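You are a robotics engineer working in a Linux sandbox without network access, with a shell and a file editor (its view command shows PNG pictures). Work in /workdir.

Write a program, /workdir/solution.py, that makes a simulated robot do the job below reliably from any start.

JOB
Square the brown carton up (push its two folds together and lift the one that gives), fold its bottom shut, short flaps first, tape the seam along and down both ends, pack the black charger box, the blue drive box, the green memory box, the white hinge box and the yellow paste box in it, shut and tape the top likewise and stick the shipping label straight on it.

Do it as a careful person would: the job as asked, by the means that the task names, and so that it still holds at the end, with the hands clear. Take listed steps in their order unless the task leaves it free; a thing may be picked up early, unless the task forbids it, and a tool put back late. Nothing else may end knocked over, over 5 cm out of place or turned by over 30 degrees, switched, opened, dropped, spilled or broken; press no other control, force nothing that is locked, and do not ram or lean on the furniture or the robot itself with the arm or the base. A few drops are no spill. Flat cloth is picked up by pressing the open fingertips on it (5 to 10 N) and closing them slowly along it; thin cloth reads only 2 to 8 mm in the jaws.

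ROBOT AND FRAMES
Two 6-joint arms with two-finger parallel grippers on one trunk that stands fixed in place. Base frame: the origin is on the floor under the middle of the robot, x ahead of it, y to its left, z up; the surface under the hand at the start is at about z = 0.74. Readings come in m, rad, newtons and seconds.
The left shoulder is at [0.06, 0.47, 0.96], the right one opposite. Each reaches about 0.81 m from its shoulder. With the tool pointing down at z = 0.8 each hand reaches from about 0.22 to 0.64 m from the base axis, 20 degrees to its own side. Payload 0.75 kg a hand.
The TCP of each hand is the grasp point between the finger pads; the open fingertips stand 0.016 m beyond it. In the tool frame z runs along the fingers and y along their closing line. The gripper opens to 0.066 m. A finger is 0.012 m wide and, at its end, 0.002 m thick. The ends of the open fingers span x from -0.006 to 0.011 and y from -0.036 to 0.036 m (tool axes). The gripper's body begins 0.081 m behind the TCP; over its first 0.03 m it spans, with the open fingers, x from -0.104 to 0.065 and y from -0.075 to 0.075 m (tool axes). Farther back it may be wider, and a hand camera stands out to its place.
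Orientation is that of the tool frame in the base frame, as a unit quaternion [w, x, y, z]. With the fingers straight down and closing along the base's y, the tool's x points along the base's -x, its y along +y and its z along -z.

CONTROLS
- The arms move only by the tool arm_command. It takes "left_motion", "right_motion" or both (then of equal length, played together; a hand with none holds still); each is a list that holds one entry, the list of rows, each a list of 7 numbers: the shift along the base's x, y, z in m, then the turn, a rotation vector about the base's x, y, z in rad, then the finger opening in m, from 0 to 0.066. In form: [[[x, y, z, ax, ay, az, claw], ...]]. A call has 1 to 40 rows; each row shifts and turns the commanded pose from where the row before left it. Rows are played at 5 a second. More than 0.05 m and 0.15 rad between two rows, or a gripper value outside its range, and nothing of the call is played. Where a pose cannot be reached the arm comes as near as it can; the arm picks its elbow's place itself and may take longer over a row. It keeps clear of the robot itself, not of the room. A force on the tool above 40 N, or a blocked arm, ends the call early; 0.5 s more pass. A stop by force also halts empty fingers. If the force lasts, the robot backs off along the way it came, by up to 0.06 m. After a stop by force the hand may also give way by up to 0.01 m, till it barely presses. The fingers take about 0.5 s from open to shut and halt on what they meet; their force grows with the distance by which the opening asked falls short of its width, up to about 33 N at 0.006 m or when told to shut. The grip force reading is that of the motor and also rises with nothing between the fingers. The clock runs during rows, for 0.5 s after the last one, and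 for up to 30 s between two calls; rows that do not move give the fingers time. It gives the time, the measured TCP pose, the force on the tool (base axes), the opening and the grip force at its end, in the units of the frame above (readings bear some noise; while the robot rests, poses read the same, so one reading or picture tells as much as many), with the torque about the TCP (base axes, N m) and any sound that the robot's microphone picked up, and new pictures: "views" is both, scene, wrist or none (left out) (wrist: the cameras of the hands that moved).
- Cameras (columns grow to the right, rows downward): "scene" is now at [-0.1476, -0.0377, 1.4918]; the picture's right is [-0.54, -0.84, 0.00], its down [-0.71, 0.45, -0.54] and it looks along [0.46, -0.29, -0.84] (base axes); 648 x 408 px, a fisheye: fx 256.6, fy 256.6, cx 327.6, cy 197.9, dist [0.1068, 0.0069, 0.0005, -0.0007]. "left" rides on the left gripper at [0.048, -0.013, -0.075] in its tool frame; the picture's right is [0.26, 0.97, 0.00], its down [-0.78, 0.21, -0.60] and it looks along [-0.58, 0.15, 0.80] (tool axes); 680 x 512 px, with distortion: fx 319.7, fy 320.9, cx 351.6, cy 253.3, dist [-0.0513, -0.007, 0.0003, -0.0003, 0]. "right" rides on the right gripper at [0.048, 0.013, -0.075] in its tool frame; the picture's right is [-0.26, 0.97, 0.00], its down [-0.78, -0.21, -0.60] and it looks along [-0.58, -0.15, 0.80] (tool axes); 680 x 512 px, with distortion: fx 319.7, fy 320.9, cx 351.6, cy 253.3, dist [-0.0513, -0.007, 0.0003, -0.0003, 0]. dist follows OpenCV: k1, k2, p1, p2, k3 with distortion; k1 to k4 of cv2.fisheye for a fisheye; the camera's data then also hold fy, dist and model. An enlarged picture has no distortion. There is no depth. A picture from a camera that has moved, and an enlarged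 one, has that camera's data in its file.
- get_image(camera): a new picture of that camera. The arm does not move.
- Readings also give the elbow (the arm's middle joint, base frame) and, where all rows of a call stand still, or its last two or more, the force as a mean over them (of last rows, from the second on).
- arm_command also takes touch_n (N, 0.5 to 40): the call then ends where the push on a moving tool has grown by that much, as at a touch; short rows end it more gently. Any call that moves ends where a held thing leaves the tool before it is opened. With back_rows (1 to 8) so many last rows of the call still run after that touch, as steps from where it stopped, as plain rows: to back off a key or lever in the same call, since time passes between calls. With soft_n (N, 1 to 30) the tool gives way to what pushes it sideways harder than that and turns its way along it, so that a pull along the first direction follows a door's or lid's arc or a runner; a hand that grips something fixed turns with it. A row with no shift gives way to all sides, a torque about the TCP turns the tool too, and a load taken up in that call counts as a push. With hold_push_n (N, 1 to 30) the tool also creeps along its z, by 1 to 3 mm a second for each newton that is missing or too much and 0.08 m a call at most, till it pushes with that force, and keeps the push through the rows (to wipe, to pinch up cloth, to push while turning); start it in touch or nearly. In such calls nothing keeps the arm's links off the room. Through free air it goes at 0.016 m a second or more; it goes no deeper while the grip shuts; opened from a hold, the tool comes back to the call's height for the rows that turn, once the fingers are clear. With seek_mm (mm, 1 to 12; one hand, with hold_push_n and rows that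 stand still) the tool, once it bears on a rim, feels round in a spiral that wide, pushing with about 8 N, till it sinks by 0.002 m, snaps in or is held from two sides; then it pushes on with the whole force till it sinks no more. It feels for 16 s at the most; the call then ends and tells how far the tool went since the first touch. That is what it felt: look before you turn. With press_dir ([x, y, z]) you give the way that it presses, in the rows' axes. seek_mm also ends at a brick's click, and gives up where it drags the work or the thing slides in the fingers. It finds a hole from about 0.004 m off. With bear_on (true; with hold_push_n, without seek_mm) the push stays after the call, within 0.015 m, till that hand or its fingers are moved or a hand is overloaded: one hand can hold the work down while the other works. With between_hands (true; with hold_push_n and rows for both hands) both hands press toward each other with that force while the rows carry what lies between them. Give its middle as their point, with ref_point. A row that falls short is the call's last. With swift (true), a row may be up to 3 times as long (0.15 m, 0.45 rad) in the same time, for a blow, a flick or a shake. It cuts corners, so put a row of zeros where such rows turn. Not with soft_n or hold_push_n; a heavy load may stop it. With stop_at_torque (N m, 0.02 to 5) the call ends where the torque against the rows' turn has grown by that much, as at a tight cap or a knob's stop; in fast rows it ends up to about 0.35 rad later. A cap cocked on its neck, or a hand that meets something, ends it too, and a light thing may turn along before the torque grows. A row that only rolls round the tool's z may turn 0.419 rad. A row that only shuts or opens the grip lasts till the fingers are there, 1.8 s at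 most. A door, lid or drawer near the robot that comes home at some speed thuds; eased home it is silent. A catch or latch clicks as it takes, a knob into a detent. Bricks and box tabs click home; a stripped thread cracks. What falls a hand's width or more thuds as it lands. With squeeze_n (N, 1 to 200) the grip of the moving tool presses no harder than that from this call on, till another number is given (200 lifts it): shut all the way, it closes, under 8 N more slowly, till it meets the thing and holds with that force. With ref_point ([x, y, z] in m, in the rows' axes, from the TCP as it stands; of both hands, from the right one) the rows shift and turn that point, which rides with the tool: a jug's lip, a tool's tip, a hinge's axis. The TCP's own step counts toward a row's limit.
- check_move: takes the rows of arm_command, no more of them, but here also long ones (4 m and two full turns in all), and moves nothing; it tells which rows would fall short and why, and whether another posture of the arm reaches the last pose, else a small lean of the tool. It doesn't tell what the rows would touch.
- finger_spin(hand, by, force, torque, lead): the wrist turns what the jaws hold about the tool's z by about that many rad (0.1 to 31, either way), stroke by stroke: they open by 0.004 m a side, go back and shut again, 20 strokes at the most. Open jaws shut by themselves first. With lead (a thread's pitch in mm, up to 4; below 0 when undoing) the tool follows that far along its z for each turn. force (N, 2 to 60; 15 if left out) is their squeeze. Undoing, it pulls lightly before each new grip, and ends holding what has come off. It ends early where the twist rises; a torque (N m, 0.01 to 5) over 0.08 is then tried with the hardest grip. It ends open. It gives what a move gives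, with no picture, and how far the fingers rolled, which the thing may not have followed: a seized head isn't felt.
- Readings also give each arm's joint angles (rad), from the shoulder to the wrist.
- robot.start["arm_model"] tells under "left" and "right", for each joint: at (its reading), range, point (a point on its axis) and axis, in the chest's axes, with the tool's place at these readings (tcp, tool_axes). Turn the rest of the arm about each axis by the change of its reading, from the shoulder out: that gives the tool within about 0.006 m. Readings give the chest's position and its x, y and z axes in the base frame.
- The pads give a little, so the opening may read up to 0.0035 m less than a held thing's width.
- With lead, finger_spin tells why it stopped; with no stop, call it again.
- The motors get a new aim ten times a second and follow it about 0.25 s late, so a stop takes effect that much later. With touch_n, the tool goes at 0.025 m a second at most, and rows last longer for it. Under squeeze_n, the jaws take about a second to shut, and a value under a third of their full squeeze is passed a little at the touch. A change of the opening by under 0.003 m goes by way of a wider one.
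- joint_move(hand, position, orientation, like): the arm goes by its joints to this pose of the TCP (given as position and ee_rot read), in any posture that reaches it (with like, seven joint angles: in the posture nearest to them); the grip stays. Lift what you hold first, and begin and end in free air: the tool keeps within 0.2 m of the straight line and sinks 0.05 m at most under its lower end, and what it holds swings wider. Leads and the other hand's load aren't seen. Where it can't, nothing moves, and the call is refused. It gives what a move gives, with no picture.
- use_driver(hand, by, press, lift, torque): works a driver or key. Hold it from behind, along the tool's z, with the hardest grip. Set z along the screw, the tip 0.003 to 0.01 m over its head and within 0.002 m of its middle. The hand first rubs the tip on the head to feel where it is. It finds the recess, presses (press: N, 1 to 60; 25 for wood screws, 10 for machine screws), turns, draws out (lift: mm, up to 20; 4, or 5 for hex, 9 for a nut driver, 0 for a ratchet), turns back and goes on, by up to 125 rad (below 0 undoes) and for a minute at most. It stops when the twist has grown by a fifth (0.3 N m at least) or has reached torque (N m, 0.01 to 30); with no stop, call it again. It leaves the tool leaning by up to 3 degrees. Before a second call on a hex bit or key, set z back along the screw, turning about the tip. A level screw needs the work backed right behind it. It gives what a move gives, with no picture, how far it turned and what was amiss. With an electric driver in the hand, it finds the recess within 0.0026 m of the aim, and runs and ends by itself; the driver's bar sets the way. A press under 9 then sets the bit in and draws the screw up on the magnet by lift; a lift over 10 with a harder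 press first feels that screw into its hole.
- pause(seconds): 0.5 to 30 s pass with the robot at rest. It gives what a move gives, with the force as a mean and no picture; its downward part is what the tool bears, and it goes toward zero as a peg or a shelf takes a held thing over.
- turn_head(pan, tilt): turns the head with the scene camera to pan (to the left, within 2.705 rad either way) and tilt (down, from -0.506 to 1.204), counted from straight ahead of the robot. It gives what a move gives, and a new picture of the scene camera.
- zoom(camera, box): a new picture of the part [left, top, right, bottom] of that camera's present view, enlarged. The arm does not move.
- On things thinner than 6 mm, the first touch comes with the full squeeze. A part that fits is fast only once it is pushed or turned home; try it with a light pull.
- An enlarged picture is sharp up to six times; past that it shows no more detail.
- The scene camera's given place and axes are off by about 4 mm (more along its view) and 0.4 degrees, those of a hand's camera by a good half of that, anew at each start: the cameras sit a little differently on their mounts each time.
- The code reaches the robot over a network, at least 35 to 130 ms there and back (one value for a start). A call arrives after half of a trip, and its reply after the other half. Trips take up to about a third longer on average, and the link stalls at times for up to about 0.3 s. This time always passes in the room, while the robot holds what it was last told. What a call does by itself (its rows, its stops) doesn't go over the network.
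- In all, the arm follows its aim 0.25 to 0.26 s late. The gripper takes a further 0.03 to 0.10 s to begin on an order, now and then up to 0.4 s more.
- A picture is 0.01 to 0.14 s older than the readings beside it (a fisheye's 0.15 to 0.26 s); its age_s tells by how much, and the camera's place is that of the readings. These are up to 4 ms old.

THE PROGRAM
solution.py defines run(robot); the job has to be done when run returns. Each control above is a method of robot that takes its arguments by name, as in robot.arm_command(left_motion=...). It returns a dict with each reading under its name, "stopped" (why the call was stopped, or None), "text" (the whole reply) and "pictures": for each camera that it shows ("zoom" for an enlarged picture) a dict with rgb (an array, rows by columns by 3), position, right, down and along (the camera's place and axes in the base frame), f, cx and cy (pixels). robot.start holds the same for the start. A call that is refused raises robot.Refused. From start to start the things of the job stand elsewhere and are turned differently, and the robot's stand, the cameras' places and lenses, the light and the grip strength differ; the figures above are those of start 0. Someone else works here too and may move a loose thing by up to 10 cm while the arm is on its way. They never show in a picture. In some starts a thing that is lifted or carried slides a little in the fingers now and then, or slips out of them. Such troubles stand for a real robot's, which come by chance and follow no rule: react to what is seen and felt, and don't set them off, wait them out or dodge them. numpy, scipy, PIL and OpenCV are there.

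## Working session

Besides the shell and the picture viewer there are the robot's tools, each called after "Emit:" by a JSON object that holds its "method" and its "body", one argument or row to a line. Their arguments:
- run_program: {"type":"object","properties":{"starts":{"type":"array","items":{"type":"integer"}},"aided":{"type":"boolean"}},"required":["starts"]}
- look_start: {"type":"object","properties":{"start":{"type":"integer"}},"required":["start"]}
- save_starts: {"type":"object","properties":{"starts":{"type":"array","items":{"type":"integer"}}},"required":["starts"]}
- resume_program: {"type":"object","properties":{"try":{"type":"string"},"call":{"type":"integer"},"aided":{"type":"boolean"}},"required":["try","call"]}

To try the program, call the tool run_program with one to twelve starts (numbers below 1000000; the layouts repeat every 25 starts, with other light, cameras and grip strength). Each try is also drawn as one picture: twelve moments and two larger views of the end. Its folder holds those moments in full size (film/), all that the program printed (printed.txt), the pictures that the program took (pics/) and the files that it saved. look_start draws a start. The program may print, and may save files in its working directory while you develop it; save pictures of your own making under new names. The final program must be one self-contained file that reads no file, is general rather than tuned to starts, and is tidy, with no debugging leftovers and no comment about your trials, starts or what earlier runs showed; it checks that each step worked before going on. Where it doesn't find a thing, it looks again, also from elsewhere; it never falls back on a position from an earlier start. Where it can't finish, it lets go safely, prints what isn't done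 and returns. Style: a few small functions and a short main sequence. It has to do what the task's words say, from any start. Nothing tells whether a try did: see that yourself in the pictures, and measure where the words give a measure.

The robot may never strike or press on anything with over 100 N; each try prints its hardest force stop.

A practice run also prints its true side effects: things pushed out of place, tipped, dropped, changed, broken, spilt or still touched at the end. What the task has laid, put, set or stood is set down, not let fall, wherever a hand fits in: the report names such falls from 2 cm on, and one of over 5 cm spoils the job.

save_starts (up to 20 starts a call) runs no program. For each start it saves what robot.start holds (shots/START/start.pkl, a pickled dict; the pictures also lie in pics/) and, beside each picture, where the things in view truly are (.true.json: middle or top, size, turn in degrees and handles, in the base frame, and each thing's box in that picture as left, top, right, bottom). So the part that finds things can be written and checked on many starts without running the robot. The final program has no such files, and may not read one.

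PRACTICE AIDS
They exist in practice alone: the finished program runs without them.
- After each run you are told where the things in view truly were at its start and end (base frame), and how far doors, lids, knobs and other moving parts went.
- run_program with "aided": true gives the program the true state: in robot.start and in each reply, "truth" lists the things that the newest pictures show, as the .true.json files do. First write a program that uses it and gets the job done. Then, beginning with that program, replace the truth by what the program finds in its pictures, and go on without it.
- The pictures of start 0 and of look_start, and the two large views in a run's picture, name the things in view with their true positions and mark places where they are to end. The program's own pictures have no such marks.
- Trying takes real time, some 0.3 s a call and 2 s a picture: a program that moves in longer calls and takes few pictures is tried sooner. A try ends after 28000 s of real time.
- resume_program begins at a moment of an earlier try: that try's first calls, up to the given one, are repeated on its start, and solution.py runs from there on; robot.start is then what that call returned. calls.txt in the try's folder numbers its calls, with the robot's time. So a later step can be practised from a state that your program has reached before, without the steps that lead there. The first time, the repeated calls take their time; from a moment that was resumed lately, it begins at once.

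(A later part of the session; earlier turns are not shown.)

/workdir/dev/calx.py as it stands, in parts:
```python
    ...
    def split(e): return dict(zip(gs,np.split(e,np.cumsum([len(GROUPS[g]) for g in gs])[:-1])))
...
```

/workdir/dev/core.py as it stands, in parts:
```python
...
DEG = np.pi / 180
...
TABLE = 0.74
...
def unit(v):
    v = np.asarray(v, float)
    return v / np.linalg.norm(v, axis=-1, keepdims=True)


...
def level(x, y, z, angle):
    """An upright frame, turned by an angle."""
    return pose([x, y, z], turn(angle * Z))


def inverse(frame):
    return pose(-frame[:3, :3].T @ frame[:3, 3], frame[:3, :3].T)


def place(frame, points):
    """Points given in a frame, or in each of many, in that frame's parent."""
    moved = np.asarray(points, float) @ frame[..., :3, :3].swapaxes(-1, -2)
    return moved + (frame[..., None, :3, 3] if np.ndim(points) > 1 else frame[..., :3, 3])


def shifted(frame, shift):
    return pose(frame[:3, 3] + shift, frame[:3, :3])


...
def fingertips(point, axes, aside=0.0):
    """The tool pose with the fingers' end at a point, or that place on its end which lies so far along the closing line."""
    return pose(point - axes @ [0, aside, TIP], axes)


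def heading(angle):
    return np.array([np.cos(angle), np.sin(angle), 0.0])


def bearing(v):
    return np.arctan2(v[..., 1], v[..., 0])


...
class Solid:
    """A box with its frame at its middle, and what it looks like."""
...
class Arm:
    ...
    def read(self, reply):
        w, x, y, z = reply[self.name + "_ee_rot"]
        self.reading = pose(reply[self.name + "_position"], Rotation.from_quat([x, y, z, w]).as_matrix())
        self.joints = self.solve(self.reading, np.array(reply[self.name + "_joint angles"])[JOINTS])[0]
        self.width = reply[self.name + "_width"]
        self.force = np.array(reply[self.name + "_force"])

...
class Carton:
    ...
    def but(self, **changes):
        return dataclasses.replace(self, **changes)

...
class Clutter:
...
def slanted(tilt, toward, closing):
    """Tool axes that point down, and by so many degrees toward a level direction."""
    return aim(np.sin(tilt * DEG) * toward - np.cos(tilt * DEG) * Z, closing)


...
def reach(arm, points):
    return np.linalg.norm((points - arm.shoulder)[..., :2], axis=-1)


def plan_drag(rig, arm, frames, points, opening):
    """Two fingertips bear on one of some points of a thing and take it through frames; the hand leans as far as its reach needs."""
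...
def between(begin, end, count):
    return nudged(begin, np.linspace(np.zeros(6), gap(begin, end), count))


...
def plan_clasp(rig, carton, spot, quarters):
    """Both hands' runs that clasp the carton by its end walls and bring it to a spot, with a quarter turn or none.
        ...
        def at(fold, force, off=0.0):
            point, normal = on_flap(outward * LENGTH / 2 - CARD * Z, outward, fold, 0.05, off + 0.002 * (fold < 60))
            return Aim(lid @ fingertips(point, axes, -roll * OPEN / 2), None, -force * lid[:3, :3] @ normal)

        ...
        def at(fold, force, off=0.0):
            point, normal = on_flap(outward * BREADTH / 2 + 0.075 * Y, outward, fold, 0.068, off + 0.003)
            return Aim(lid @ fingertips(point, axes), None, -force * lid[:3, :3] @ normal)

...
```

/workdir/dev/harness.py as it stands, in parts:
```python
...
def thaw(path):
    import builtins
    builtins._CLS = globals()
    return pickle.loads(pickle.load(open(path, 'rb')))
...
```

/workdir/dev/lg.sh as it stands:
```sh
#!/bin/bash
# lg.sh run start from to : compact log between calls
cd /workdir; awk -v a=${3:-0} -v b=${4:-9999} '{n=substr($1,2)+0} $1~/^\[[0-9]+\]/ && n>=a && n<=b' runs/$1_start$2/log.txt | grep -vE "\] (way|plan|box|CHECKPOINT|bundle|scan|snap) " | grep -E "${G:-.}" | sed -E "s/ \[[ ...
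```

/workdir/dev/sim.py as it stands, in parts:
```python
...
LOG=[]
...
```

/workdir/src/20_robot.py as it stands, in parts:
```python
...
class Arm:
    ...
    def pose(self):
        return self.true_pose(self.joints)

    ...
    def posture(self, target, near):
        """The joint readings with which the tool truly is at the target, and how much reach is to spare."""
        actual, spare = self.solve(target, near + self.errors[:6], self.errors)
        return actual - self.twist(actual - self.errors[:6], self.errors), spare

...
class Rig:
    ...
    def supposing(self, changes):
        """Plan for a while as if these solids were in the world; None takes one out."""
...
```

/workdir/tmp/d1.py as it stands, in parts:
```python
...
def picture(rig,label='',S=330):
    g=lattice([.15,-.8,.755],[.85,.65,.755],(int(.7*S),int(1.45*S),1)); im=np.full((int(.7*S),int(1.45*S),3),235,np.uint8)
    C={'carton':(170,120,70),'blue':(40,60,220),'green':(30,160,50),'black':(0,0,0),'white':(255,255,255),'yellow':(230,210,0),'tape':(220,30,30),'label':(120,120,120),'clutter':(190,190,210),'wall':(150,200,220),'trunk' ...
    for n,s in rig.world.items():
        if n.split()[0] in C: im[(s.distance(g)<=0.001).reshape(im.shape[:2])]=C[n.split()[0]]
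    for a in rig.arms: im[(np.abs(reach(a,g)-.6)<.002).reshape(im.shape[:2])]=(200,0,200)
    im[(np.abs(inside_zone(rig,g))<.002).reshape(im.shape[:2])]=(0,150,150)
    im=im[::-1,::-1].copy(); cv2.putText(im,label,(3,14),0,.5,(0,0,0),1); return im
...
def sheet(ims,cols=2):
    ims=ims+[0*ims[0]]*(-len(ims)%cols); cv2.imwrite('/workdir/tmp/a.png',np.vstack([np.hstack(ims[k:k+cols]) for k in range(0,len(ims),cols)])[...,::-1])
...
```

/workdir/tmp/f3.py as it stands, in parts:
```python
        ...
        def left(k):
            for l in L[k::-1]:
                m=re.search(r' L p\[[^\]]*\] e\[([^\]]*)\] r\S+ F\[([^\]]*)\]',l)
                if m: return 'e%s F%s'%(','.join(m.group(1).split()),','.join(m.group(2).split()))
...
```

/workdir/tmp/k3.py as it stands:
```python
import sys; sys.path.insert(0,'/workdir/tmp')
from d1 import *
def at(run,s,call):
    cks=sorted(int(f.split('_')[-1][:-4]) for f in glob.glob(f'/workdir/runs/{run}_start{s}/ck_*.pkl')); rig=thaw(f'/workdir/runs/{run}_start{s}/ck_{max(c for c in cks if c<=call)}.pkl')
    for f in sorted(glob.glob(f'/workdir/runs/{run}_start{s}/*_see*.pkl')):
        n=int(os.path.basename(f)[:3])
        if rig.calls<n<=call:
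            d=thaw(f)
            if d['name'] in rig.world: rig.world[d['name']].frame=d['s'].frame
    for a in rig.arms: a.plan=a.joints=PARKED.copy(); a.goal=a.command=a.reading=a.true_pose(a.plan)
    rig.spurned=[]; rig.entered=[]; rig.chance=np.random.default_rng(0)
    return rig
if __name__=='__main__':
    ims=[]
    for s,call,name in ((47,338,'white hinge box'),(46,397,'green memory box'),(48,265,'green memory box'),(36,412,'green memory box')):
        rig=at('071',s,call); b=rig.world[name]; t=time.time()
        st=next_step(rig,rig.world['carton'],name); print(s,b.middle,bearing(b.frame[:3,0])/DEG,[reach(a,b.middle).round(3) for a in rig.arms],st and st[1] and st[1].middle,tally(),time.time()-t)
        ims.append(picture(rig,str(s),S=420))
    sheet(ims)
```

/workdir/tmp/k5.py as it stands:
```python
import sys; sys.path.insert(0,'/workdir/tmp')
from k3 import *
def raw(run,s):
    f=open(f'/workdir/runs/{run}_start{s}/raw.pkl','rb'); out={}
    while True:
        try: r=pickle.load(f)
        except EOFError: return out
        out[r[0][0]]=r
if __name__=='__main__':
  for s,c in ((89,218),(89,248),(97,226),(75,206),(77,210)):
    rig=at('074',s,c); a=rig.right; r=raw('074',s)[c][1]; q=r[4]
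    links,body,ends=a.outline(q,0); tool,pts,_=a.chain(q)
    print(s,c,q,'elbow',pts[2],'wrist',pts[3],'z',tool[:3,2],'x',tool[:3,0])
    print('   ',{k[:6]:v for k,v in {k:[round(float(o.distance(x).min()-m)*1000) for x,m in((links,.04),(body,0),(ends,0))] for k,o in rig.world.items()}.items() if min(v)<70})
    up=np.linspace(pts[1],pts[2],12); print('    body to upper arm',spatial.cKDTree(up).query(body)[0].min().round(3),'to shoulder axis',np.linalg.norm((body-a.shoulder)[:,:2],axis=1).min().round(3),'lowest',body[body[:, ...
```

```bash
cd /workdir; cat src/65_pack.py; G='SEE green|TROUBLE|STEP|aside|room' W=170 dev/lg.sh 077 112 0 335 | tail -42
```

```text
# ---------------------------------------------------------------- moving and packing the boxes

# The gripper fits between the long flaps only if it leans toward its small camera.
LEAN = 20
FLOOR = TABLE + 2 * CARD
STACK = {"black charger box": 0.0, "white hinge box": 0.036, "yellow paste box": 0.064}
ENDS = {"blue drive box": -1, "green memory box": 1}


def box_grasp(box, tilt):
    """The tool's pose in a box's frame, with the fingers on its long sides."""
    return fingertips([0.005, 0, max(0.005, 2 * box.half[2] - 0.026) - box.half[2]], slanted(tilt, X, Y))


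def jaws_for(box):
    return min(OPEN, 2 * box.half[1] + 0.02)


def inside_zone(rig, points):
    """How far points lie within the stretch of table that the job's things took up at first."""
    return np.minimum(points[..., :2] - rig.zone[0], rig.zone[1] - points[..., :2]).min(-1)


def free_places(rig, box, wanted, count=8):
    """Some free places on the table for a box's middle, well apart and the nearest first, of those that are wanted."""
    places = lattice([0.2, -0.6, box.half[2] + TABLE], [0.73, 0.5, 0], (36, 74, 1))
    places = places[wanted(places) & (inside_zone(rig, places) > 0.03)]
    places = places[rig.room(places, ["table"]) > box.half[1] + 0.02]
    places, found = places[np.argsort(np.linalg.norm(places - box.middle, axis=1))], []
    while len(places) and len(found) < count:
        found.append(places[0])
        places = places[np.linalg.norm(places - places[0], axis=1) > 0.04]
    return found


def slides_free(rig, box, goal):
    """Whether a box keeps off all else as it slides straight to a goal."""
    rim = lattice(-box.half * [1, 1, 0], box.half * [1, 1, 0], (5, 3, 1))
    room = rig.room(place(between(box.frame, goal, 16), rim), ["table"]).min(1)
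    return room[-1] > 0.009 and room.min() > min(0.009, room[0] - 0.002)


def plan_pick(rig, arm, box, tilts, partner=None):
    def run(tilt, end):
        grasp = box.frame @ level(0, 0, 0, end) @ box_grasp(box, tilt)
        return [shifted(grasp, 0.075 * Z), grasp, shifted(grasp, 0.075 * Z)]

    return rig.plan(arm, run, jaws_for(box), touch=("table",), partner=partner, tilt=tilts, end=(0, np.pi))


def plan_inside(rig, arm, carton, opening, poses):
    """A run inside the open carton, given for a hand that points away from the robot, or the same turned about."""
    def run(way):
        return [carton.frame @ level(0, 0, 0, way) @ target for target in poses(np.cos(way))]

    with rig.supposing({"carton": carton.but(hollow=True)}):
        return rig.plan(arm, run, opening, touch=("table", "carton"), way=(0, np.pi))


def plan_stow(rig, arm, carton, name, box):
    def poses(sign):
        low = pose([0.011, 0.02 * sign * ENDS.get(name, 0), FLOOR - TABLE + STACK.get(name, 0) + box.half[2]]) @ box_grasp(box, LEAN)
        high = shifted(low, [0.003, -low[1, 3] / 2, 0.245 - low[2, 3]])
        return [high, shifted(low, [0, 0, 0.02]), low, high]

    return plan_inside(rig, arm, carton, jaws_for(box), poses)


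def drags(rig, box, wanted):
    """Steps (plans, the box afterward) that drag a box to a wanted place; the tight ones come last."""
    tight = []
    worth_while = lambda places: wanted(places) & (np.linalg.norm(places - box.middle, axis=1) > 0.015)
    for spot, arm in itertools.product(free_places(rig, box, worth_while), rig.arms):
        moved = Solid(pose(spot, box.frame[:3, :3]), box.half, box.look)
        if max(reach(arm, spot), reach(arm, box.middle)) < 0.8 and slides_free(rig, box, moved.frame):
            near_end = np.sign((arm.shoulder - box.middle) @ box.frame[:3, 0]) * X
            # The fingers bear behind its middle, so that it does not tip forward.
            behind = 0.33 * box.half[1] * unit(box.middle - spot) @ box.frame[:3, 1] * Y
            points = [inset * near_end + share * behind + box.half[2] * Z for inset, share in
                      ((0, 1), (0.015, 1), (box.half[0] - 0.018, 1), (0, 0), (-0.015, 0), (box.half[0] - 0.013, 0))]
            plan = plan_drag(rig, arm, between(box.frame, moved.frame, 2), points, min(0.024, 2 * box.half[1] - 0.016))
            if sound([plan]):
                yield [plan], moved
            elif sound([plan], 0.04):
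                tight.append(([plan], moved))
    yield from tight


def carries(rig, box, wanted, facing):
    """Steps that carry a box to a wanted place, and leave it pointing at a shoulder or half way between both."""
    for arm in rig.arms:
        for tilt in (LEAN, 8, 40) * bool(reach(arm, box.middle) < 0.73):
            take = plan_pick(rig, arm, box, (tilt,))
            for spot in free_places(rig, box, lambda places: wanted(places) & (reach(arm, places) < 0.68)) * sound([take]):
                for origin in (facing.shoulder, (facing.shoulder + arm.shoulder) / 2, arm.shoulder):
                    moved = Solid(level(*spot, bearing(spot - origin)), box.half, box.look)
                    if rig.room(moved.corners, ["table"]).min() > 0.012:
                        put = plan_pick(rig, arm, moved, (tilt,), take)
                        if sound([put]):
                            yield [take, put], moved


def side_steps(rig, box):
    """Drags to anywhere near."""
    for shortest in (0.02, 0.04, 0.08):
        yield from drags(rig, box, lambda places: np.linalg.norm(places - box.middle, axis=1) > shortest)


def topples(rig, name, box):
    """Drags across a box that lies on its side, which lay it flat again."""
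    for plans, moved in drags(rig, box, lambda places: np.abs((places - box.middle) @ box.frame[:3, 1]) > 0.04):
        flat = new_box(name)
        flat.frame = shifted(moved.frame, (flat.half[2] - box.half[2]) * Z)
        yield plans, flat


def move_aside(rig, name, points):
    """Take a box out of the way of these points, or to where that can be done."""
    locate(rig, name)
    box = rig.world[name]
    low = spatial.cKDTree(points[points[:, 2] < TABLE + 2 * box.half[2] + 0.02, :2])

    def last_steps(box):
        for margin, farthest in ((box.half[0] + 0.015, 0.66), (box.half[1] + 0.015, 0.74)):
            wanted = lambda places: ((low.query(places[:, :2])[0] > margin)
                                     & (np.minimum(*(reach(arm, places) for arm in rig.arms)) < farthest))
            steps = itertools.chain(drags(rig, box, wanted), *(carries(rig, box, wanted, arm) for arm in rig.arms[::-1]))
            yield from (step for step in steps if step[1].distance(points).min() > 0.01)

    with rig.supposing({name: None}):
        last_but_one = (step for step in itertools.islice(side_steps(rig, box), 5) if any(last_steps(step[1])))
        step = next(itertools.chain(last_steps(box), last_but_one), None)
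    note("aside", name, step and step[1].middle)
    if step:
        take_step(rig, name, *step)


def make_room(rig, options, plans_for, least=0.0):
    """The first option with room for its plans; if there is none, the boxes are taken out of the way of one."""
    boxes = [name for name in BOXES if name in rig.world]
    score, option = best_option(options, plans_for, 60 if boxes else 300)
    if score < 0.2 and boxes:
        with rig.supposing(dict.fromkeys(boxes)):
            hope, wish = best_option(options, plans_for, 300)
            points = np.vstack([plan.points for plan in plans_for(wish)]) if hope > score + 0.05 else None
        if points is not None:
            for name in boxes * 3:
                if rig.world[name].distance(points).min() < 0.007:
                    persist(rig, move_aside, name, points)
            score, option = best_option([wish] + options, plans_for)
    note("room", score)
    if score <= least:
        raise Failed("the arms have no room to work")
    return option


def next_step(rig, carton, name):
    """The first step of the shortest way to get a box into the carton."""
    box = rig.world[name]
    with rig.supposing({name: None}):
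        stows = [plan for plan in (plan_stow(rig, arm, carton, name, box) for arm in rig.arms[::-1]) if sound([plan])]

        def last_steps(box):
            for stow in stows:
                if reach(stow.arm, box.middle) < 0.67:
                    take = plan_pick(rig, stow.arm, box, (LEAN,), stow)
                    if sound([take]):
                        yield [take, stow], None

        def within(arm, distance):
            return lambda places: (reach(arm, places) < distance) & (carton.distance(places) > 0.08)

        def last_but_one(box):
            for stow in stows:
                for step in itertools.chain(drags(rig, box, within(stow.arm, 0.6)), drags(rig, box, within(stow.arm, 0.555)),
                                            carries(rig, box, within(stow.arm, 0.62), stow.arm)):
                    if any(last_steps(step[1])):
                        yield step

        def steps_nearer(box):
            for distance, arm in itertools.product((0.55, 0.58, 0.61, 0.64, 0.67, 0.7), rig.arms[::-1] * bool(stows)):
                if distance < min(reach(each, box.middle) for each in rig.arms) - 0.015:
                    yield from drags(rig, box, within(arm, distance))

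        def earlier_steps():
            tried, ways = [box.middle], [(None, box)]
            for first, there in itertools.islice(ways, 12):
                for step in itertools.chain(itertools.islice(steps_nearer(there), 8), side_steps(rig, there)):
                    if np.linalg.norm(tried - step[1].middle, axis=1).min() > 0.012:
                        if any(last_but_one(step[1])):
                            yield first or step
                        tried.append(step[1].middle)
                        ways.append((first or step, step[1]))

        if box.half[2] > box.half[1]:
            return next(topples(rig, name, box), None)
        return next(itertools.chain(last_steps(box), last_but_one(box), earlier_steps(), steps_nearer(box)), None)


def step_in_a_squeeze(rig, carton, name):
    """A step that passes close by the feeder, or else a drag for which the carton is first slid out of the way."""
    box, feeder = rig.world[name], rig.world["label feeder"]
    with rig.supposing({"label feeder": Solid(feeder.frame, feeder.half - 0.007)}):
        step = next_step(rig, carton, name)
    if step:
        return step
    with rig.supposing({name: None, "carton": carton.but(flaps=-0.09)}):
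        step = next(drags(rig, box, lambda places: np.minimum(*(reach(arm, places) for arm in rig.arms)) < 0.7), None)
    if not step:
        raise Failed(f"the {name} cannot be got hold of")
    (plan,), moved = step

    def room_left(rig, there):
        yield Sweep(min(there.distance(plan.points).min() - 0.04, there.distance(moved.corners).min() - 0.01) / 0.025, plan.points[:0])

    move_carton(rig, carton, 3, spots_near(carton.frame, (0.1, 0.26, 0), (9, 21, 1)), room_left)
    return step


def set_down(rig, box, plan):
    """A box that touches down early, or slips out on its last way down, is where it belongs."""
    arm, stowing = plan.arm, len(plan.run) > 3
    rig.enter(plan)
    if not arm.holds:
        raise Slipped("a box has slipped out")
    if stowing:
        (plan,) = approach(rig, "carton", [plan], close=False)
    try:
        if stowing:
            rig.play([plan], np.s_[1:-2], speed=0.1, rest=0)
        rig.play([plan], np.s_[-2:-1], speed=0.06, rest=2, gently=True)
    except Failed:
        if arm.holds and arm.pose[2, 3] > plan.run[-2].pose[2, 3] + 0.015:
            rig.move({arm: plan.run[:1]}, speed=0.1)
            raise
    arm.carry()
    rig.grip(arm, min(OPEN, 2 * box.half[1] + 0.011))


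def carry_box(rig, name, take, put):
    """Pick a box up and set it down; after trouble it is put back, unless it has slipped out."""
    arm, box = take.arm, rig.world[name]
    rig.play([take], np.s_[1:2], speed=0.1, rest=2, gently=True)
    rig.grip(arm, 2 * box.half[1] - 0.008)
    if abs(arm.width - 2 * box.half[1] + 0.002) > 0.0045:
        raise Failed(f"the {name} is not between the fingers")
    hold = inverse(box.frame) @ arm.goal
    arm.carry(place(inverse(arm.goal), box.corners), arm.goal[2, :3], 1.0)
    del rig.world[name]
    try:
        rig.play([take], np.s_[2:], speed=0.1)
        set_down(rig, box, put)
    except Failed:
        if arm.holds:
            set_down(rig, box, take)
        lose(rig, arm, name, box, hold)
        raise


def take_step(rig, name, plans, moved):
    """Drag or carry a box to where it is to be moved, or else into the carton."""
    box, (first,) = rig.world[name], approach(rig, name, plans[:1])
    if len(plans) == 1:
        drag(rig, [first])
    else:
        carry_box(rig, name, first, plans[1])
        rig.play(plans[1:], np.s_[-1:], speed=0.12)
    if not moved:
        snap(rig, "stowed", arm=first.arm)
        return
    rig.world[name] = moved
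    try:
        locate(rig, name, [first.arm])
    except Failed:
        rig.world[name] = box
        raise
    if np.linalg.norm(moved.middle - box.middle) < 0.008:
        rig.spurned += plans
    park(rig, first.arm)


def packing_spots(rig):
    """Square to the table, and the nearer to the right shoulder the better."""
    return sorted(spots_near(level(0.4, -0.26, TABLE, 0), (0.1, 0.14, 0), (11, 13, 1)), key=lambda spot: reach(rig.right, spot[:3, 3]))


def plan_stowing(rig, carton):
    """The right hand can work all over the open carton's floor."""
    return (plan_stow(rig, rig.right, carton, name, new_box(name)) for name in ENDS)


def pack_box(rig, carton, name):
    for _ in range(9):
        if name not in rig.world or carton.distance(rig.world[name].middle) < -0.01:
            rig.world.pop(name, None)
            return
        park(rig, *rig.arms)
        make_ready(rig, carton, plan_stowing, packing_spots(rig))
        locate(rig, name)
        take_step(rig, name, *next_step(rig, carton, name) or step_in_a_squeeze(rig, carton, name))
    raise Failed(f"the {name} does not come within reach")


def plan_push(rig, arm, carton, name):
    """One finger pushes a box on to its end wall, out of the way of the short flap."""
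    def poses(sign):
        def at(along, up, roll=0):
            side = sign * ENDS[name]
            return fingertips([0.016, side * along, FLOOR - TABLE + up], turn(side * roll * DEG * X) @ slanted(LEAN, X, Y))

        last = LENGTH / 2 - BOXES[name][1] - OPEN / 2 - 0.003
        return [at(-0.01, 0.22), at(-0.02, 0.035), at(-0.02, 0.005), at(0, 0.005), at(last, 0.005, 9), at(0, 0.01), at(0, 0.22)]

    return plan_inside(rig, arm, carton, 0.0, poses)


def push_to_end(rig, carton, name):
    arms = sorted(rig.arms[::-1], key=lambda arm: -np.abs(arm.plan - PARKED).max().round(1))
    plan = plan_push(rig, arms[0], carton, name)
    if not sound([plan]):
        park(rig, arms[0])
        plan = max(plan, plan_push(rig, arms[1], carton, name), key=lambda plan: plan.score)
    (plan,) = approach(rig, "carton", [plan], close=False)
    rig.play([plan], np.s_[1:2], speed=0.12, rest=0)
    rig.move({plan.arm: [plan.run[2], plan.run[3]._replace(opening=0.02), plan.run[4]._replace(opening=OPEN)]}, speed=0.035, rest=3)
    rig.play([plan], np.s_[5:], speed=0.12)


def plan_packing(rig, carton):
    """The carton can be packed, and be slid on afterward."""
    yield from plan_stowing(rig, carton)
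    with rig.supposing(dict.fromkeys(BOXES)):
        plans = list(plan_clasp(rig, carton, carton.frame, 0))
    yield from plans
[42] STEP 0 square the carton up
[44] room .6594
[63] TROUBLE the carton does not stand square
[65] room .6118
[84] STEP 1 turn it bottom up
[86] aside black charger box [.457 .199 .758]
[94] room .2381
[117] STEP 2 fold the bottom short flaps
[132] TROUBLE a short flap still stands
[148] STEP 3 fold the bottom long flaps
[163] STEP 4 tape the bottom
[235] STEP 5 lay it down
[236] room .1279
[258] STEP 6 stand it up
[259] room .347
[282] STEP 7 pack the blue drive box
[311] STEP 8 push the blue drive box to its end
[318] STEP 9 pack the green memory box
[321] SEE green h .54 .74 moved -0 -0 0 .0 err 0 2 0 .5
[323] SEE green r .33 .62 moved 32 24 0 4.8 err -3 -0 -1 .4
[324] SEE green rh .59 .63 moved 31 22 0 3.6 err -26 -19 -1 4.9
[324] TROUBLE the green memory box is no longer where it was
[330] SEE green h .53 .73 moved 45 33 0 6.9 err 1 1 0 .1
[330] TROUBLE the green memory box cannot be got hold of
[332] SEE green h .53 .73 moved -1 -0 0 .1 err 0 1 0 .2
[332] TROUBLE the green memory box cannot be got hold of
[334] SEE green h .52 .73 moved 0 0 0 .0 err 0 1 0 .2
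[334] TROUBLE the green memory box cannot be got hold of
```

```bash
cd /workdir; grep -n "^BOXES" -A 4 src/40_things.py; cat > tmp/h2.py <<'E'
import sys; sys.path.insert(0,'/workdir/tmp')
from k5 import *
import sim
rig=at('077',112,332); name='green memory box'; box=rig.world[name]; print(box.middle,box.half,bearing(box.frame[:3,0])/DEG,rig.zone)
print([np.sort(reach(a,box.corners))[:4] for a in rig.arms])
sim.WHY=True
with rig.supposing({name:None}):
    for arm in rig.arms:
        for d in (0.03,0.06):
            spot=box.middle+d*unit((arm.shoulder-box.middle)*[1,1,0]); moved=Solid(pose(spot, box.frame[:3, :3]), box.half, box.look)
            near_end = np.sign((arm.shoulder - box.middle) @ box.frame[:3, 0]) * X
            for inset in (0.018,0.013,0.009):
                p=plan_drag(rig,arm,between(box.frame,moved.frame,2),[(box.half[0]-inset)*near_end+box.half[2]*Z],0.016)
                print(arm.name,d,inset,round(p.score,2),p.choice,LOG[-1][-1])
sheet([picture(rig,'112',S=600)])
E
python3 tmp/h2.py; cat runs/077_start112/log.txt | grep -a "START\|truth" | head -5 | cut -c1-300
```

```text
9:BOXES = {"blue drive box": (0.105, 0.052, 0.022), "green memory box": (0.095, 0.042, 0.019),
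10-         "black charger box": (0.1, 0.055, 0.036), "white hinge box": (0.085, 0.05, 0.028),
11-         "yellow paste box": (0.11, 0.032, 0.022)}
12-# The label's half size, the feeder's with the label's free end, and where on the feeder the label lies.
13-LABEL, FEEDER, LABEL_SEAT = np.array([0.06, 0.0455, 0.0003]), np.array([0.071, 0.06, 0.0375]), np.array([-0.011, 0, 0.0375])
[ 0.702 -0.005  0.749] [0.048 0.021 0.009] 9.186255006201689 [[ 0.262 -0.553]
 [ 0.75   0.6  ]]
[array([0.751, 0.751, 0.782, 0.782]), array([0.741, 0.741, 0.761, 0.761])]
left 0.03 0.018 -0.75 {'point': array([-0.03 ,  0.   ,  0.009]), 'extra': 15, 'swing': 0} q2@50%
left 0.03 0.013 -0.63 {'point': array([-0.035,  0.   ,  0.009]), 'extra': 5, 'swing': 0} q2@40%
left 0.03 0.009 -0.53 {'point': array([-0.038,  0.   ,  0.009]), 'extra': 5, 'swing': 0} q2@40%
left 0.06 0.018 -0.77 {'point': array([-0.03 ,  0.   ,  0.009]), 'extra': 5, 'swing': 0} q2@18%
left 0.06 0.013 -0.63 {'point': array([-0.035,  0.   ,  0.009]), 'extra': 5, 'swing': 0} q2@18%
left 0.06 0.009 -0.53 {'point': array([-0.038,  0.   ,  0.009]), 'extra': 5, 'swing': 0} q2@18%
right 0.03 0.018 -2.18 {'point': array([-0.03 ,  0.   ,  0.009]), 'extra': 5, 'swing': 0} link/carto@20%
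right 0.03 0.013 -1.95 {'point': array([-0.035,  0.   ,  0.009]), 'extra': 5, 'swing': 0} link/carto@20%
right 0.03 0.009 -1.77 {'point': array([-0.038,  0.   ,  0.009]), 'extra': 5, 'swing': 0} link/carto@20%
right 0.06 0.018 -2.18 {'point': array([-0.03 ,  0.   ,  0.009]), 'extra': 5, 'swing': 0} link/carto@45%
right 0.06 0.013 -1.95 {'point': array([-0.035,  0.   ,  0.009]), 'extra': 5, 'swing': 0} link/carto@18%
right 0.06 0.009 -1.77 {'point': array([-0.038,  0.   ,  0.009]), 'extra': 5, 'swing': 0} link/carto@36%
```

```bash
cd /workdir; cat > tmp/h2.py <<'E'
import sys; sys.path.insert(0,'/workdir/tmp')
from k5 import *
import sim
rig=at('077',112,332); name='green memory box'; box=rig.world[name]
sim.WHY=True
with rig.supposing({name:None,'carton':rig.world['carton'].but(frame=shifted(rig.world['carton'].frame,[0,-.25,0]))}):
    for arm in rig.arms:
        for d in (0.03,):
            spot=box.middle+d*unit((arm.shoulder-box.middle)*[1,1,0]); moved=Solid(pose(spot, box.frame[:3, :3]), box.half, box.look)
            for inset in (0.01,0.007,0.005):
                corner = np.sign(place(inverse(box.frame), arm.shoulder)) * (box.half - [inset, inset, 0])
                p=plan_drag(rig,arm,between(box.frame,moved.frame,2),[corner],0.0)
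                print(arm.name,d,inset,reach(arm,place(box.frame,corner)).round(3),round(p.score,2),p.choice,LOG[-1][-1],p.postures[2])
    arm=rig.right
    for r in (.72,.73,.74,.745,.75,.755,.76):
        out=[]
        for tilt in range(46,70,3):
            t=heading(.6); P=fingertips(arm.shoulder*[1,1,0]+r*t+.759*Z,slanted(tilt,t,np.cross(Z,t))); q,sp=arm.posture(P,np.array([0,1,1,0,.3,0]))
            out.append((tilt,round(1.222-q[1],3),round(q[4]*np.cos(q[3]),2),round(15*sp-.05,2)))
        print(r,out)
print(rig.right.errors[:9]/DEG,rig.left.errors[:9]/DEG)
E
python3 tmp/h2.py | sed 's/np.float64//g'
```

```text
left 0.03 0.01 0.765 -0.33 {'point': array([-0.037,  0.011,  0.009]), 'extra': 5, 'swing': 0} q2@20% [ 0.648  1.305  0.675  0.114  0.112 -0.017]
left 0.03 0.007 0.761 -0.24 {'point': array([-0.041,  0.014,  0.009]), 'extra': np.int64(5), 'swing': np.int64(0)} q2@20% [ 0.648  1.281  0.712  0.106  0.119 -0.01 ]
left 0.03 0.005 0.758 -0.18 {'point': array([-0.043,  0.016,  0.009]), 'extra': np.int64(5), 'swing': np.int64(0)} q2@40% [ 0.648  1.266  0.734  0.101  0.125 -0.005]
right 0.03 0.01 0.755 -0.1 {'point': array([-0.037, -0.011,  0.009]), 'extra': np.int64(5), 'swing': np.int64(0)} q2@50% [ 0.643  1.246  0.773 -0.027  0.108 -0.015]
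right 0.03 0.007 0.75 -0.02 {'point': array([-0.041, -0.014,  0.009]), 'extra': np.int64(5), 'swing': np.int64(0)} q2@20% [ 0.642  1.227  0.8   -0.028  0.119 -0.014]
right 0.03 0.005 0.748 0.02 {'point': array([-0.043, -0.016,  0.009]), 'extra': np.int64(5), 'swing': np.int64(0)} q2@20% [ 0.641  1.215  0.816 -0.029  0.127 -0.013]
0.72 [(46, (0.106), (0.33), (0.52)), (49, (0.12), (0.23), (0.62)), (52, (0.129), (0.13), (0.71)), (55, (0.133), (0.04), (0.8)), (58, (0.132), (-0.05), (0.87)), (61, (0.127), (-0.14), (0.93)), (64, (0.119), (-0.22), (0.98)), (67, (0.107), (-0.3), (1.01))]
0.73 [(46, (0.057), (0.38), (0.37)), (49, (0.077), (0.28), (0.47)), (52, (0.089), (0.18), (0.56)), (55, (0.095), (0.08), (0.65)), (58, (0.097), (-0.01), (0.72)), (61, (0.094), (-0.1), (0.78)), (64, (0.087), (-0.18), (0.83)), (67, (0.076), (-0.26), (0.87))]
0.74 [(46, (-0.001), (0.44), (0.22)), (49, (0.026), (0.33), (0.32)), (52, (0.043), (0.23), (0.42)), (55, (0.053), (0.13), (0.5)), (58, (0.057), (0.04), (0.57)), (61, (0.057), (-0.05), (0.63)), (64, (0.051), (-0.14), (0.68)), (67, (0.042), (-0.22), (0.72))]
0.745 [(46, (-0.037), (0.48), (0.15)), (49, (-0.004), (0.36), (0.25)), (52, (0.017), (0.26), (0.34)), (55, (0.03), (0.16), (0.42)), (58, (0.036), (0.06), (0.5)), (61, (0.036), (-0.03), (0.56)), (64, (0.032), (-0.11), (0.61)), (67, (0.023), (-0.2), (0.65))]
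0.75 [(46, (-0.08), (0.53), (0.07)), (49, (-0.037), (0.4), (0.17)), (52, (-0.011), (0.29), (0.27)), (55, (0.005), (0.19), (0.35)), (58, (0.013), (0.09), (0.42)), (61, (0.015), (-0.0), (0.48)), (64, (0.012), (-0.09), (0.53)), (67, (0.004), (-0.17), (0.57))]
0.755 [(46, (-0.141), (0.59), (-0.0)), (49, (-0.077), (0.44), (0.1)), (52, (-0.043), (0.32), (0.19)), (55, (-0.023), (0.22), (0.28)), (58, (-0.012), (0.12), (0.35)), (61, (-0.008), (0.02), (0.41)), (64, (-0.01), (-0.06), (0.46)), (67, (-0.017), (-0.15), (0.5))]
0.76 [(46, (-0.241), (0.69), (-0.08)), (49, (-0.129), (0.5), (0.02)), (52, (-0.081), (0.36), (0.12)), (55, (-0.055), (0.25), (0.2)), (58, (-0.04), (0.15), (0.27)), (61, (-0.034), (0.05), (0.34)), (64, (-0.034), (-0.04), (0.39)), (67, (-0.039), (-0.12), (0.43))]
[-0.54  -0.24   0.083  1.485 -0.521  0.664  0.022  0.019 -0.026] [ 0.325  0.053 -0.182 -1.387 -1.252 -4.317  0.033 -0.017 -0.144]
```

View /workdir/tmp/a.png

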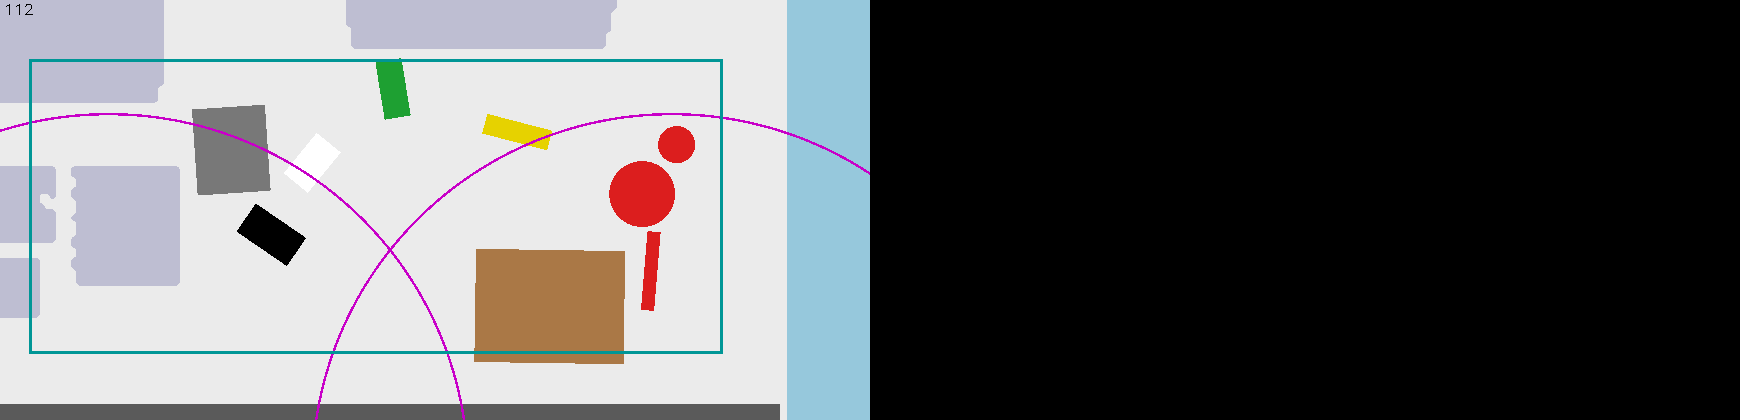

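```bash
cd /workdir; cat src/35_seeing.py | sed -n 1,60p; grep -n "def snap" -A 16 dev/truthsense.py; grep -n "def unpack\|def pack_view" -A 8 dev/*.py tmp/d1.py | head -50; cat > tmp/h3.py <<'E'
import sys; sys.path.insert(0,'/workdir/tmp')
from k5 import *
import sim
rig=at('077',75,200); carton=rig.world['carton']; print(carton.frame[:3,3],bearing(carton.frame[:3,0])/DEG)
sim.WHY=True
for spot in [carton.frame, level(.4,-.22,TABLE,33*DEG), level(.46,-.22,TABLE,45*DEG)]:
    for p in plan_clasp(rig,carton,spot,0):
        print(round(p.score,2),getattr(p,'choice',None),LOG[-1][-1] if isinstance(p,Plan) else '')
sheet([picture(rig,'75',S=600)])
E
python3 tmp/h3.py
```

```text
# ---------------------------------------------------------------- seeing

# The least and the greatest tones of each colour.
TINTS = {"brown": ((-1.4, -0.14, -0.14), (0.9, 0.14, 0.2)), "wood": ((-1.4, -0.07, -0.14), (0.9, 0.14, 0.2)),
         "red": ((-1.5, 0.35, -0.7), (1, 3, 0)),
         "blue": ((-1.5, -3, -3), (1, -0.3, -0.52)), "green": ((-1.5, -3, -0.12), (1, -0.35, 3)),
         "yellow": ((-1.2, -0.25, 0.3), (1, 0.12, 4)), "orange": ((-1.2, 0.08, 0.04), (0.8, 0.5, 1.5)),
         "white": ((0.0, -0.33, -0.42), (2, -0.08, -0.14)), "black": ((-5, -0.45, -0.55), (-0.08, -0.1, -0.17)),
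         "pale": ((-0.25, -0.33, -0.42), (2, -0.05, -0.1)), "dark": ((-5, -0.45, -0.55), (-0.2, 0.03, 0.03))}

Sighting = collections.namedtuple("Sighting", "score share frame")


def tinted(tones, low, high):
    """How surely tones lie between bounds."""
    inside = np.minimum(tones - np.float32(low), np.float32(high) - tones)
    return np.clip(np.minimum(np.minimum(inside[..., 0], inside[..., 1]), inside[..., 2]) / 0.06 + 0.5, 0, 1)


class Look:
    """What a thing shows: the edges of its solids, each with the colour beside it (None: it only hides others)."""

    trust, inertia = 0.45, 5

    def __init__(self, parts, step, wanted=lambda pairs: pairs):
        self.solids = [solid for solid, _ in parts]
        edges = [(wanted(solid.edges(step)), TINTS[tint]) for solid, tint in parts if tint]
        self.edges = np.vstack([pairs for pairs, _ in edges])
        self.bounds = np.float32([bounds for pairs, bounds in edges for _ in pairs])
        self.stride = 0.012 / np.linalg.norm(self.edges[:, 0, :2], axis=1).max()

    def evidence(self, view, frame, frames, width):
        """For frames near the given one, how well each edge point in sight lies within a width of such an edge."""
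        eye = place(inverse(frame), view.eye)
        seen = ~np.any([solid.hides(eye, self.edges[:, 0]) for solid in self.solids], axis=0)
        seen = np.flatnonzero(seen)[::1 + len(self.edges) // 200 * (len(frames) > 500)]
        edges, (low, high) = self.edges[seen], self.bounds[seen].swapaxes(0, 1)
        way = np.diff(view.pixels(place(frame, edges)), axis=1)[:, 0] + 1e-9
        reach = np.maximum(1.2, width * view.focal[0] / np.linalg.norm(edges[:, 0] - eye, axis=1))
        across = unit(way)[:, ::-1] * [1, -1] * reach[:, None]
        pixels = view.pixels(place(frames, edges[:, 0]))
        one, other = view.tones_at(pixels + across), view.tones_at(pixels - across)
        contrast = np.linalg.norm(one - other, axis=-1)
        return np.maximum(tinted(one, low, high), tinted(other, low, high)) * contrast / (contrast + 0.12)

    def score(self, views, frame, frames, width):
        """What cannot be seen counts neither for nor against a frame."""
        return sum(np.nansum(self.evidence(view, frame, frames, width) - 0.2, axis=1) for view in views) / len(self.edges)

    def fit(self, views, frame, spread, leash=0.0, pivot=np.eye(4)):
        """The best frame within about a spread of shifts and turns, in its own axes or those of a pivot on it."""
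        chance, spread = np.random.default_rng(0), np.array(spread, float)
        varied = lambda steps: frame @ pivot @ nudged(np.eye(4), steps * spread) @ inverse(pivot)
        middle, cover = np.zeros(6), np.eye(6)
        count = 60 * np.count_nonzero(spread)
        for width in np.geomspace(max(spread[:3].max() / 1.5, 0.0015), 0.0007, 3 + 2 * np.count_nonzero(spread)):
            steps = chance.multivariate_normal(middle, cover, count) * (spread > 0)
            frames = varied(np.vstack([middle, steps]))
dev/sim.py:30:def pack_view(v): pass
dev/sim.py-31-def find_folds(rig,carton,numbers): return [90]
dev/sim.py-32-def find_carton(rig,expected,former): rig.world['carton']=expected; return expected
dev/sim.py-33-def tape_shows(rig,carton): return True
dev/sim.py-34-Rig.survey=lambda self,p:None
dev/sim.py-35-def tones_of(v,p): return np.tile([1,-.2,-.3],(len(p),1))
dev/sim.py-36-def find_label(rig,carton): return Sighting(1,float(hasattr(rig.left,'hold')),label_place(carton))
dev/sim.py-37-def layout(i):
dev/sim.py-38-    rig=Rig(types.SimpleNamespace(start=pickle.load(open(f'/workdir/shots/{i}/start.pkl','rb'))))
--
dev/truthsense.py:6:def pack_view(v):
dev/truthsense.py-7-    d={k:x for k,x in v.__dict__.items() if k not in('rgb','tones','arm')}; d['arm']=v.arm and v.arm.name
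dev/truthsense.py-8-    d['jpg']=cv2.imencode('.jpg',v.rgb,[1,97])[1]; d['mask']=cv2.imencode('.png',np.isnan(v.tones[...,0]).astype(np.uint8))[1]; return d
dev/truthsense.py:9:def unpack_view(d,mask=True):
dev/truthsense.py-10-    v=View.__new__(View); v.__dict__.update(d); v.rgb=cv2.imdecode(d['jpg'],1)
dev/truthsense.py-11-    if mask: v.tones[cv2.imdecode(d['mask'],0)>0]=np.nan
dev/truthsense.py-12-    return v
dev/truthsense.py-13-def true_frame(rig,name,guess):
dev/truthsense.py-14-    f=getattr(rig,'fresh',{})
dev/truthsense.py-15-    if name in BOXES and name in f:
dev/truthsense.py-16-        t=f[name]; a=bearing(guess[:3,0]); return level(*t['centre'],a+wrap(t['yaw']*DEG-a,np.pi))
dev/truthsense.py-17-    if name=='tape gun' and 'red tape gun' in f: t=f['red tape gun']; return level(*t['centre'][:2],TABLE,t['yaw']*DEG)
[ 0.49  -0.212  0.74 ] 62.239111717591854
-0.0 None 
-0.9 {'lean': 52, 'round_': -70} reach@0%
0.93 {'first': 25, 'last': 30} q2@22%
-0.0 None 
-0.9 {'lean': 52, 'round_': -70} reach@0%
0.84 {'first': 25, 'last': 18} q2@20%
-0.0 None 
-0.9 {'lean': 52, 'round_': -70} reach@0%
0.93 {'first': 25, 'last': 30} sing@61%
```

```bash
cd /workdir; cat dev/truthsense.py | sed -n 18,200p; cat dev/build.py; ls dev
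```

```text
    if name=='label feeder' and 'shipping label' in f: t=f['shipping label']; return level(*t['centre'],(t['yaw']+90)*DEG)@pose(-LABEL_SEAT)
    if name=='held gun' and 'red tape gun' in f: return truegun(rig,guess@pose(ROLLER))@pose(-ROLLER)
    if name=='carton' and 'brown carton' in f:
        c=rig.world['carton']; B,a=truebox(rig); y=unit(B[:3,0]*[1,1,0]); y*=np.sign(y@guess[:3,1]); F=level(B[0,3],B[1,3],TABLE,bearing(y)-np.pi/2)
        if c.tumbles==0: F=level(*f['brown carton']['centre'][:2],TABLE,bearing(y)-np.pi/2)
        return F
@contextlib.contextmanager
def hush():
    global note; n=note; note=lambda *a:0
    try: yield
    finally: note=n
def witness(rig,name,s,views):
    with hush():
        try: F=true_frame(rig,name,s.frame)
        except Exception: F=None
    P=pose(ROLLER) if name=='held gun' else np.eye(4); old=rig.right.pose@inverse(rig.right.hold) if name=='held gun' else rig.world[name].frame
    fmt=lambda g:'%.0f %.0f %.0f %.1f'%(*g[:3]*1000,np.linalg.norm(g[3:])/DEG)
    note('SEE',name.split()[0],''.join(v.arm.name[0] if v.arm else 'h' for v in views),'%.2f %.2f'%s[:2],'moved',fmt(gap(old@P,s.frame@P)),'err',fmt(gap(F@P,s.frame@P)) if F is not None else '?',
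         *(['lean',rig.world['carton'].lean,angles(rig)] if name=='carton' else []))
    rig.seen=getattr(rig,'seen',0)+1
    keep('see%d_%s'%(rig.seen,name.split()[0]),dict(name=name,s=s,views=[pack_view(v) for v in views],true=F,old=old,thing=rig.world.get(name) if name=='carton' else None,hold=getattr(rig.right,'hold',None)))
def probe(rig,c):
    R=rig.right; want=inverse(c.lid)@R.goal@inverse(R.hold)@pose(ROLLER); got=inverse(c.lid)@R.pose@inverse(R.hold)@pose(ROLLER)
    note('ROLL want',np.round(want[:3,3]*1000),'got',np.round(got[:3,3]*1000),'w%.1f'%(R.width*1000),'T%.2f'%(getattr(rig,'torque',Z)@c.lid[:3,0]),rig.heard.replace('heard: ',' ')[-40:])
def job(rig,first=0,last=99):
    for k,(what,step) in list(enumerate(steps()))[first:last]:
        note('STEP',k,what); rig.step=k; rig.spurned=[]; rig.entered=[]; rig.chance=getattr(rig,'chance',None) or np.random.default_rng(0)
        persist(rig,lambda rig:step(rig,rig.world['carton']))
        c=rig.world['carton']; snap(rig,'step%02d'%k,c.corners); rig.step=k+1; checkpoint(rig)
def run(robot):
    try: main(robot); print('END')
    except Exception as e:
        note(traceback.format_exc()); print('ERR step',getattr(_RIG,'step',-1),'call',getattr(_RIG,'calls',0),str(e)[:100],[f.name for f in traceback.extract_tb(e.__traceback__)][-4:])
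#!/usr/bin/env python3
"""build.py [exp.py] : concatenates src (+ harness + experiment) into solution.py"""
import sys,glob
s=''.join(open(f).read() for f in sorted(glob.glob('/workdir/src/*.py')))
open('/workdir/dev/core.py','w').write(s)
if len(sys.argv)>1:
    s+='\n\n'+open('/workdir/dev/harness.py').read()+'\n'+open('/workdir/dev/truthsense.py').read()+'\n\n'+open(sys.argv[1]).read()
compile(s,'solution.py','exec')
open('/workdir/solution.py','w').write(s)
__pycache__
batch.py
both.sh
build.py
calib_start.py
calx.py
core.py
data.py
dry.py
dv.py
e.py
ed.py
err19.npy
exp1.py
extra_truth.json
fiterr.py
harness.py
kin.py
last.sh
lg.sh
lib0.py
lint.py
maps.py
mont.py
newerr.pkl
pickposes.py
sfm.py
sim.py
sv.py
truthsense.py
```

```bash
cd /workdir; grep -n "def snap" -A 10 dev/harness.py; grep -n "def tones_of" -A 5 src/*.py; cat > tmp/h4.py <<'E'
import sys,glob,re,pickle,os; sys.path.insert(0,'/workdir/dev')
import numpy as np
exec(open('/workdir/dev/core.py').read()); exec(open('/workdir/dev/harness.py').read()); exec(open('/workdir/dev/truthsense.py').read())
note=lambda *a:0
for f in sorted(glob.glob('/workdir/runs/07[347]_start*/[0-9][0-9][0-9]_label.pkl')):
    d=os.path.dirname(f); n=int(os.path.basename(f)[:3]); L=open(d+'/log.txt').read()
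    ch=eval([l for l in L.splitlines() if 'plan_peel' in l and int(l[1:4])<n][-1].split(' ',5)[-1])
    x=thaw(f); 
    if f.endswith('_label.pkl') and 'first' not in globals(): first=1; print(type(x),x.keys() if isinstance(x,dict) else '')
    break
E
python3 tmp/h4.py
```

```text
58:def snap(rig, name, points=None, arm=None):
59-    v = rig.look(arm) if arm else rig.survey(points)
60-    cv2.imwrite('s%03d_%s.png' % (rig.calls, name), v.rgb[:, :, ::-1])
61-    c = getattr(rig, 'fresh', {}).get('brown carton')
62-    note('snap', name, c and (c['centre'], c['yaw'], c['tilt'], c['size']), angles(rig))
63-    keep(name, pack_view(v))
64-    return v
65-
66-def seat(arm):
67-    s=-arm.side
68-    return pose([0.048,0.013*s,-0.075],Rotation.from_matrix(np.c_[[-0.26*s,0.97,0],[-0.78,-0.21*s,-0.6],[-0.58,-0.15*s,0.8]]).as_matrix())
src/35_seeing.py:106:def tones_of(view, points):
src/35_seeing.py-107-    return view.tones_at(view.pixels(points)[None])[0]
src/35_seeing.py-108-
src/35_seeing.py-109-
src/35_seeing.py-110-def white_balance(rig, views):
src/35_seeing.py-111-    """Learn the tones of the table's wood in each camera."""
<class 'dict'> dict_keys(['model', 'dist', 'focal', 'centre', 'told', 'pose', 'balance', 'blind', 'arm', 'jpg', 'mask'])
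```

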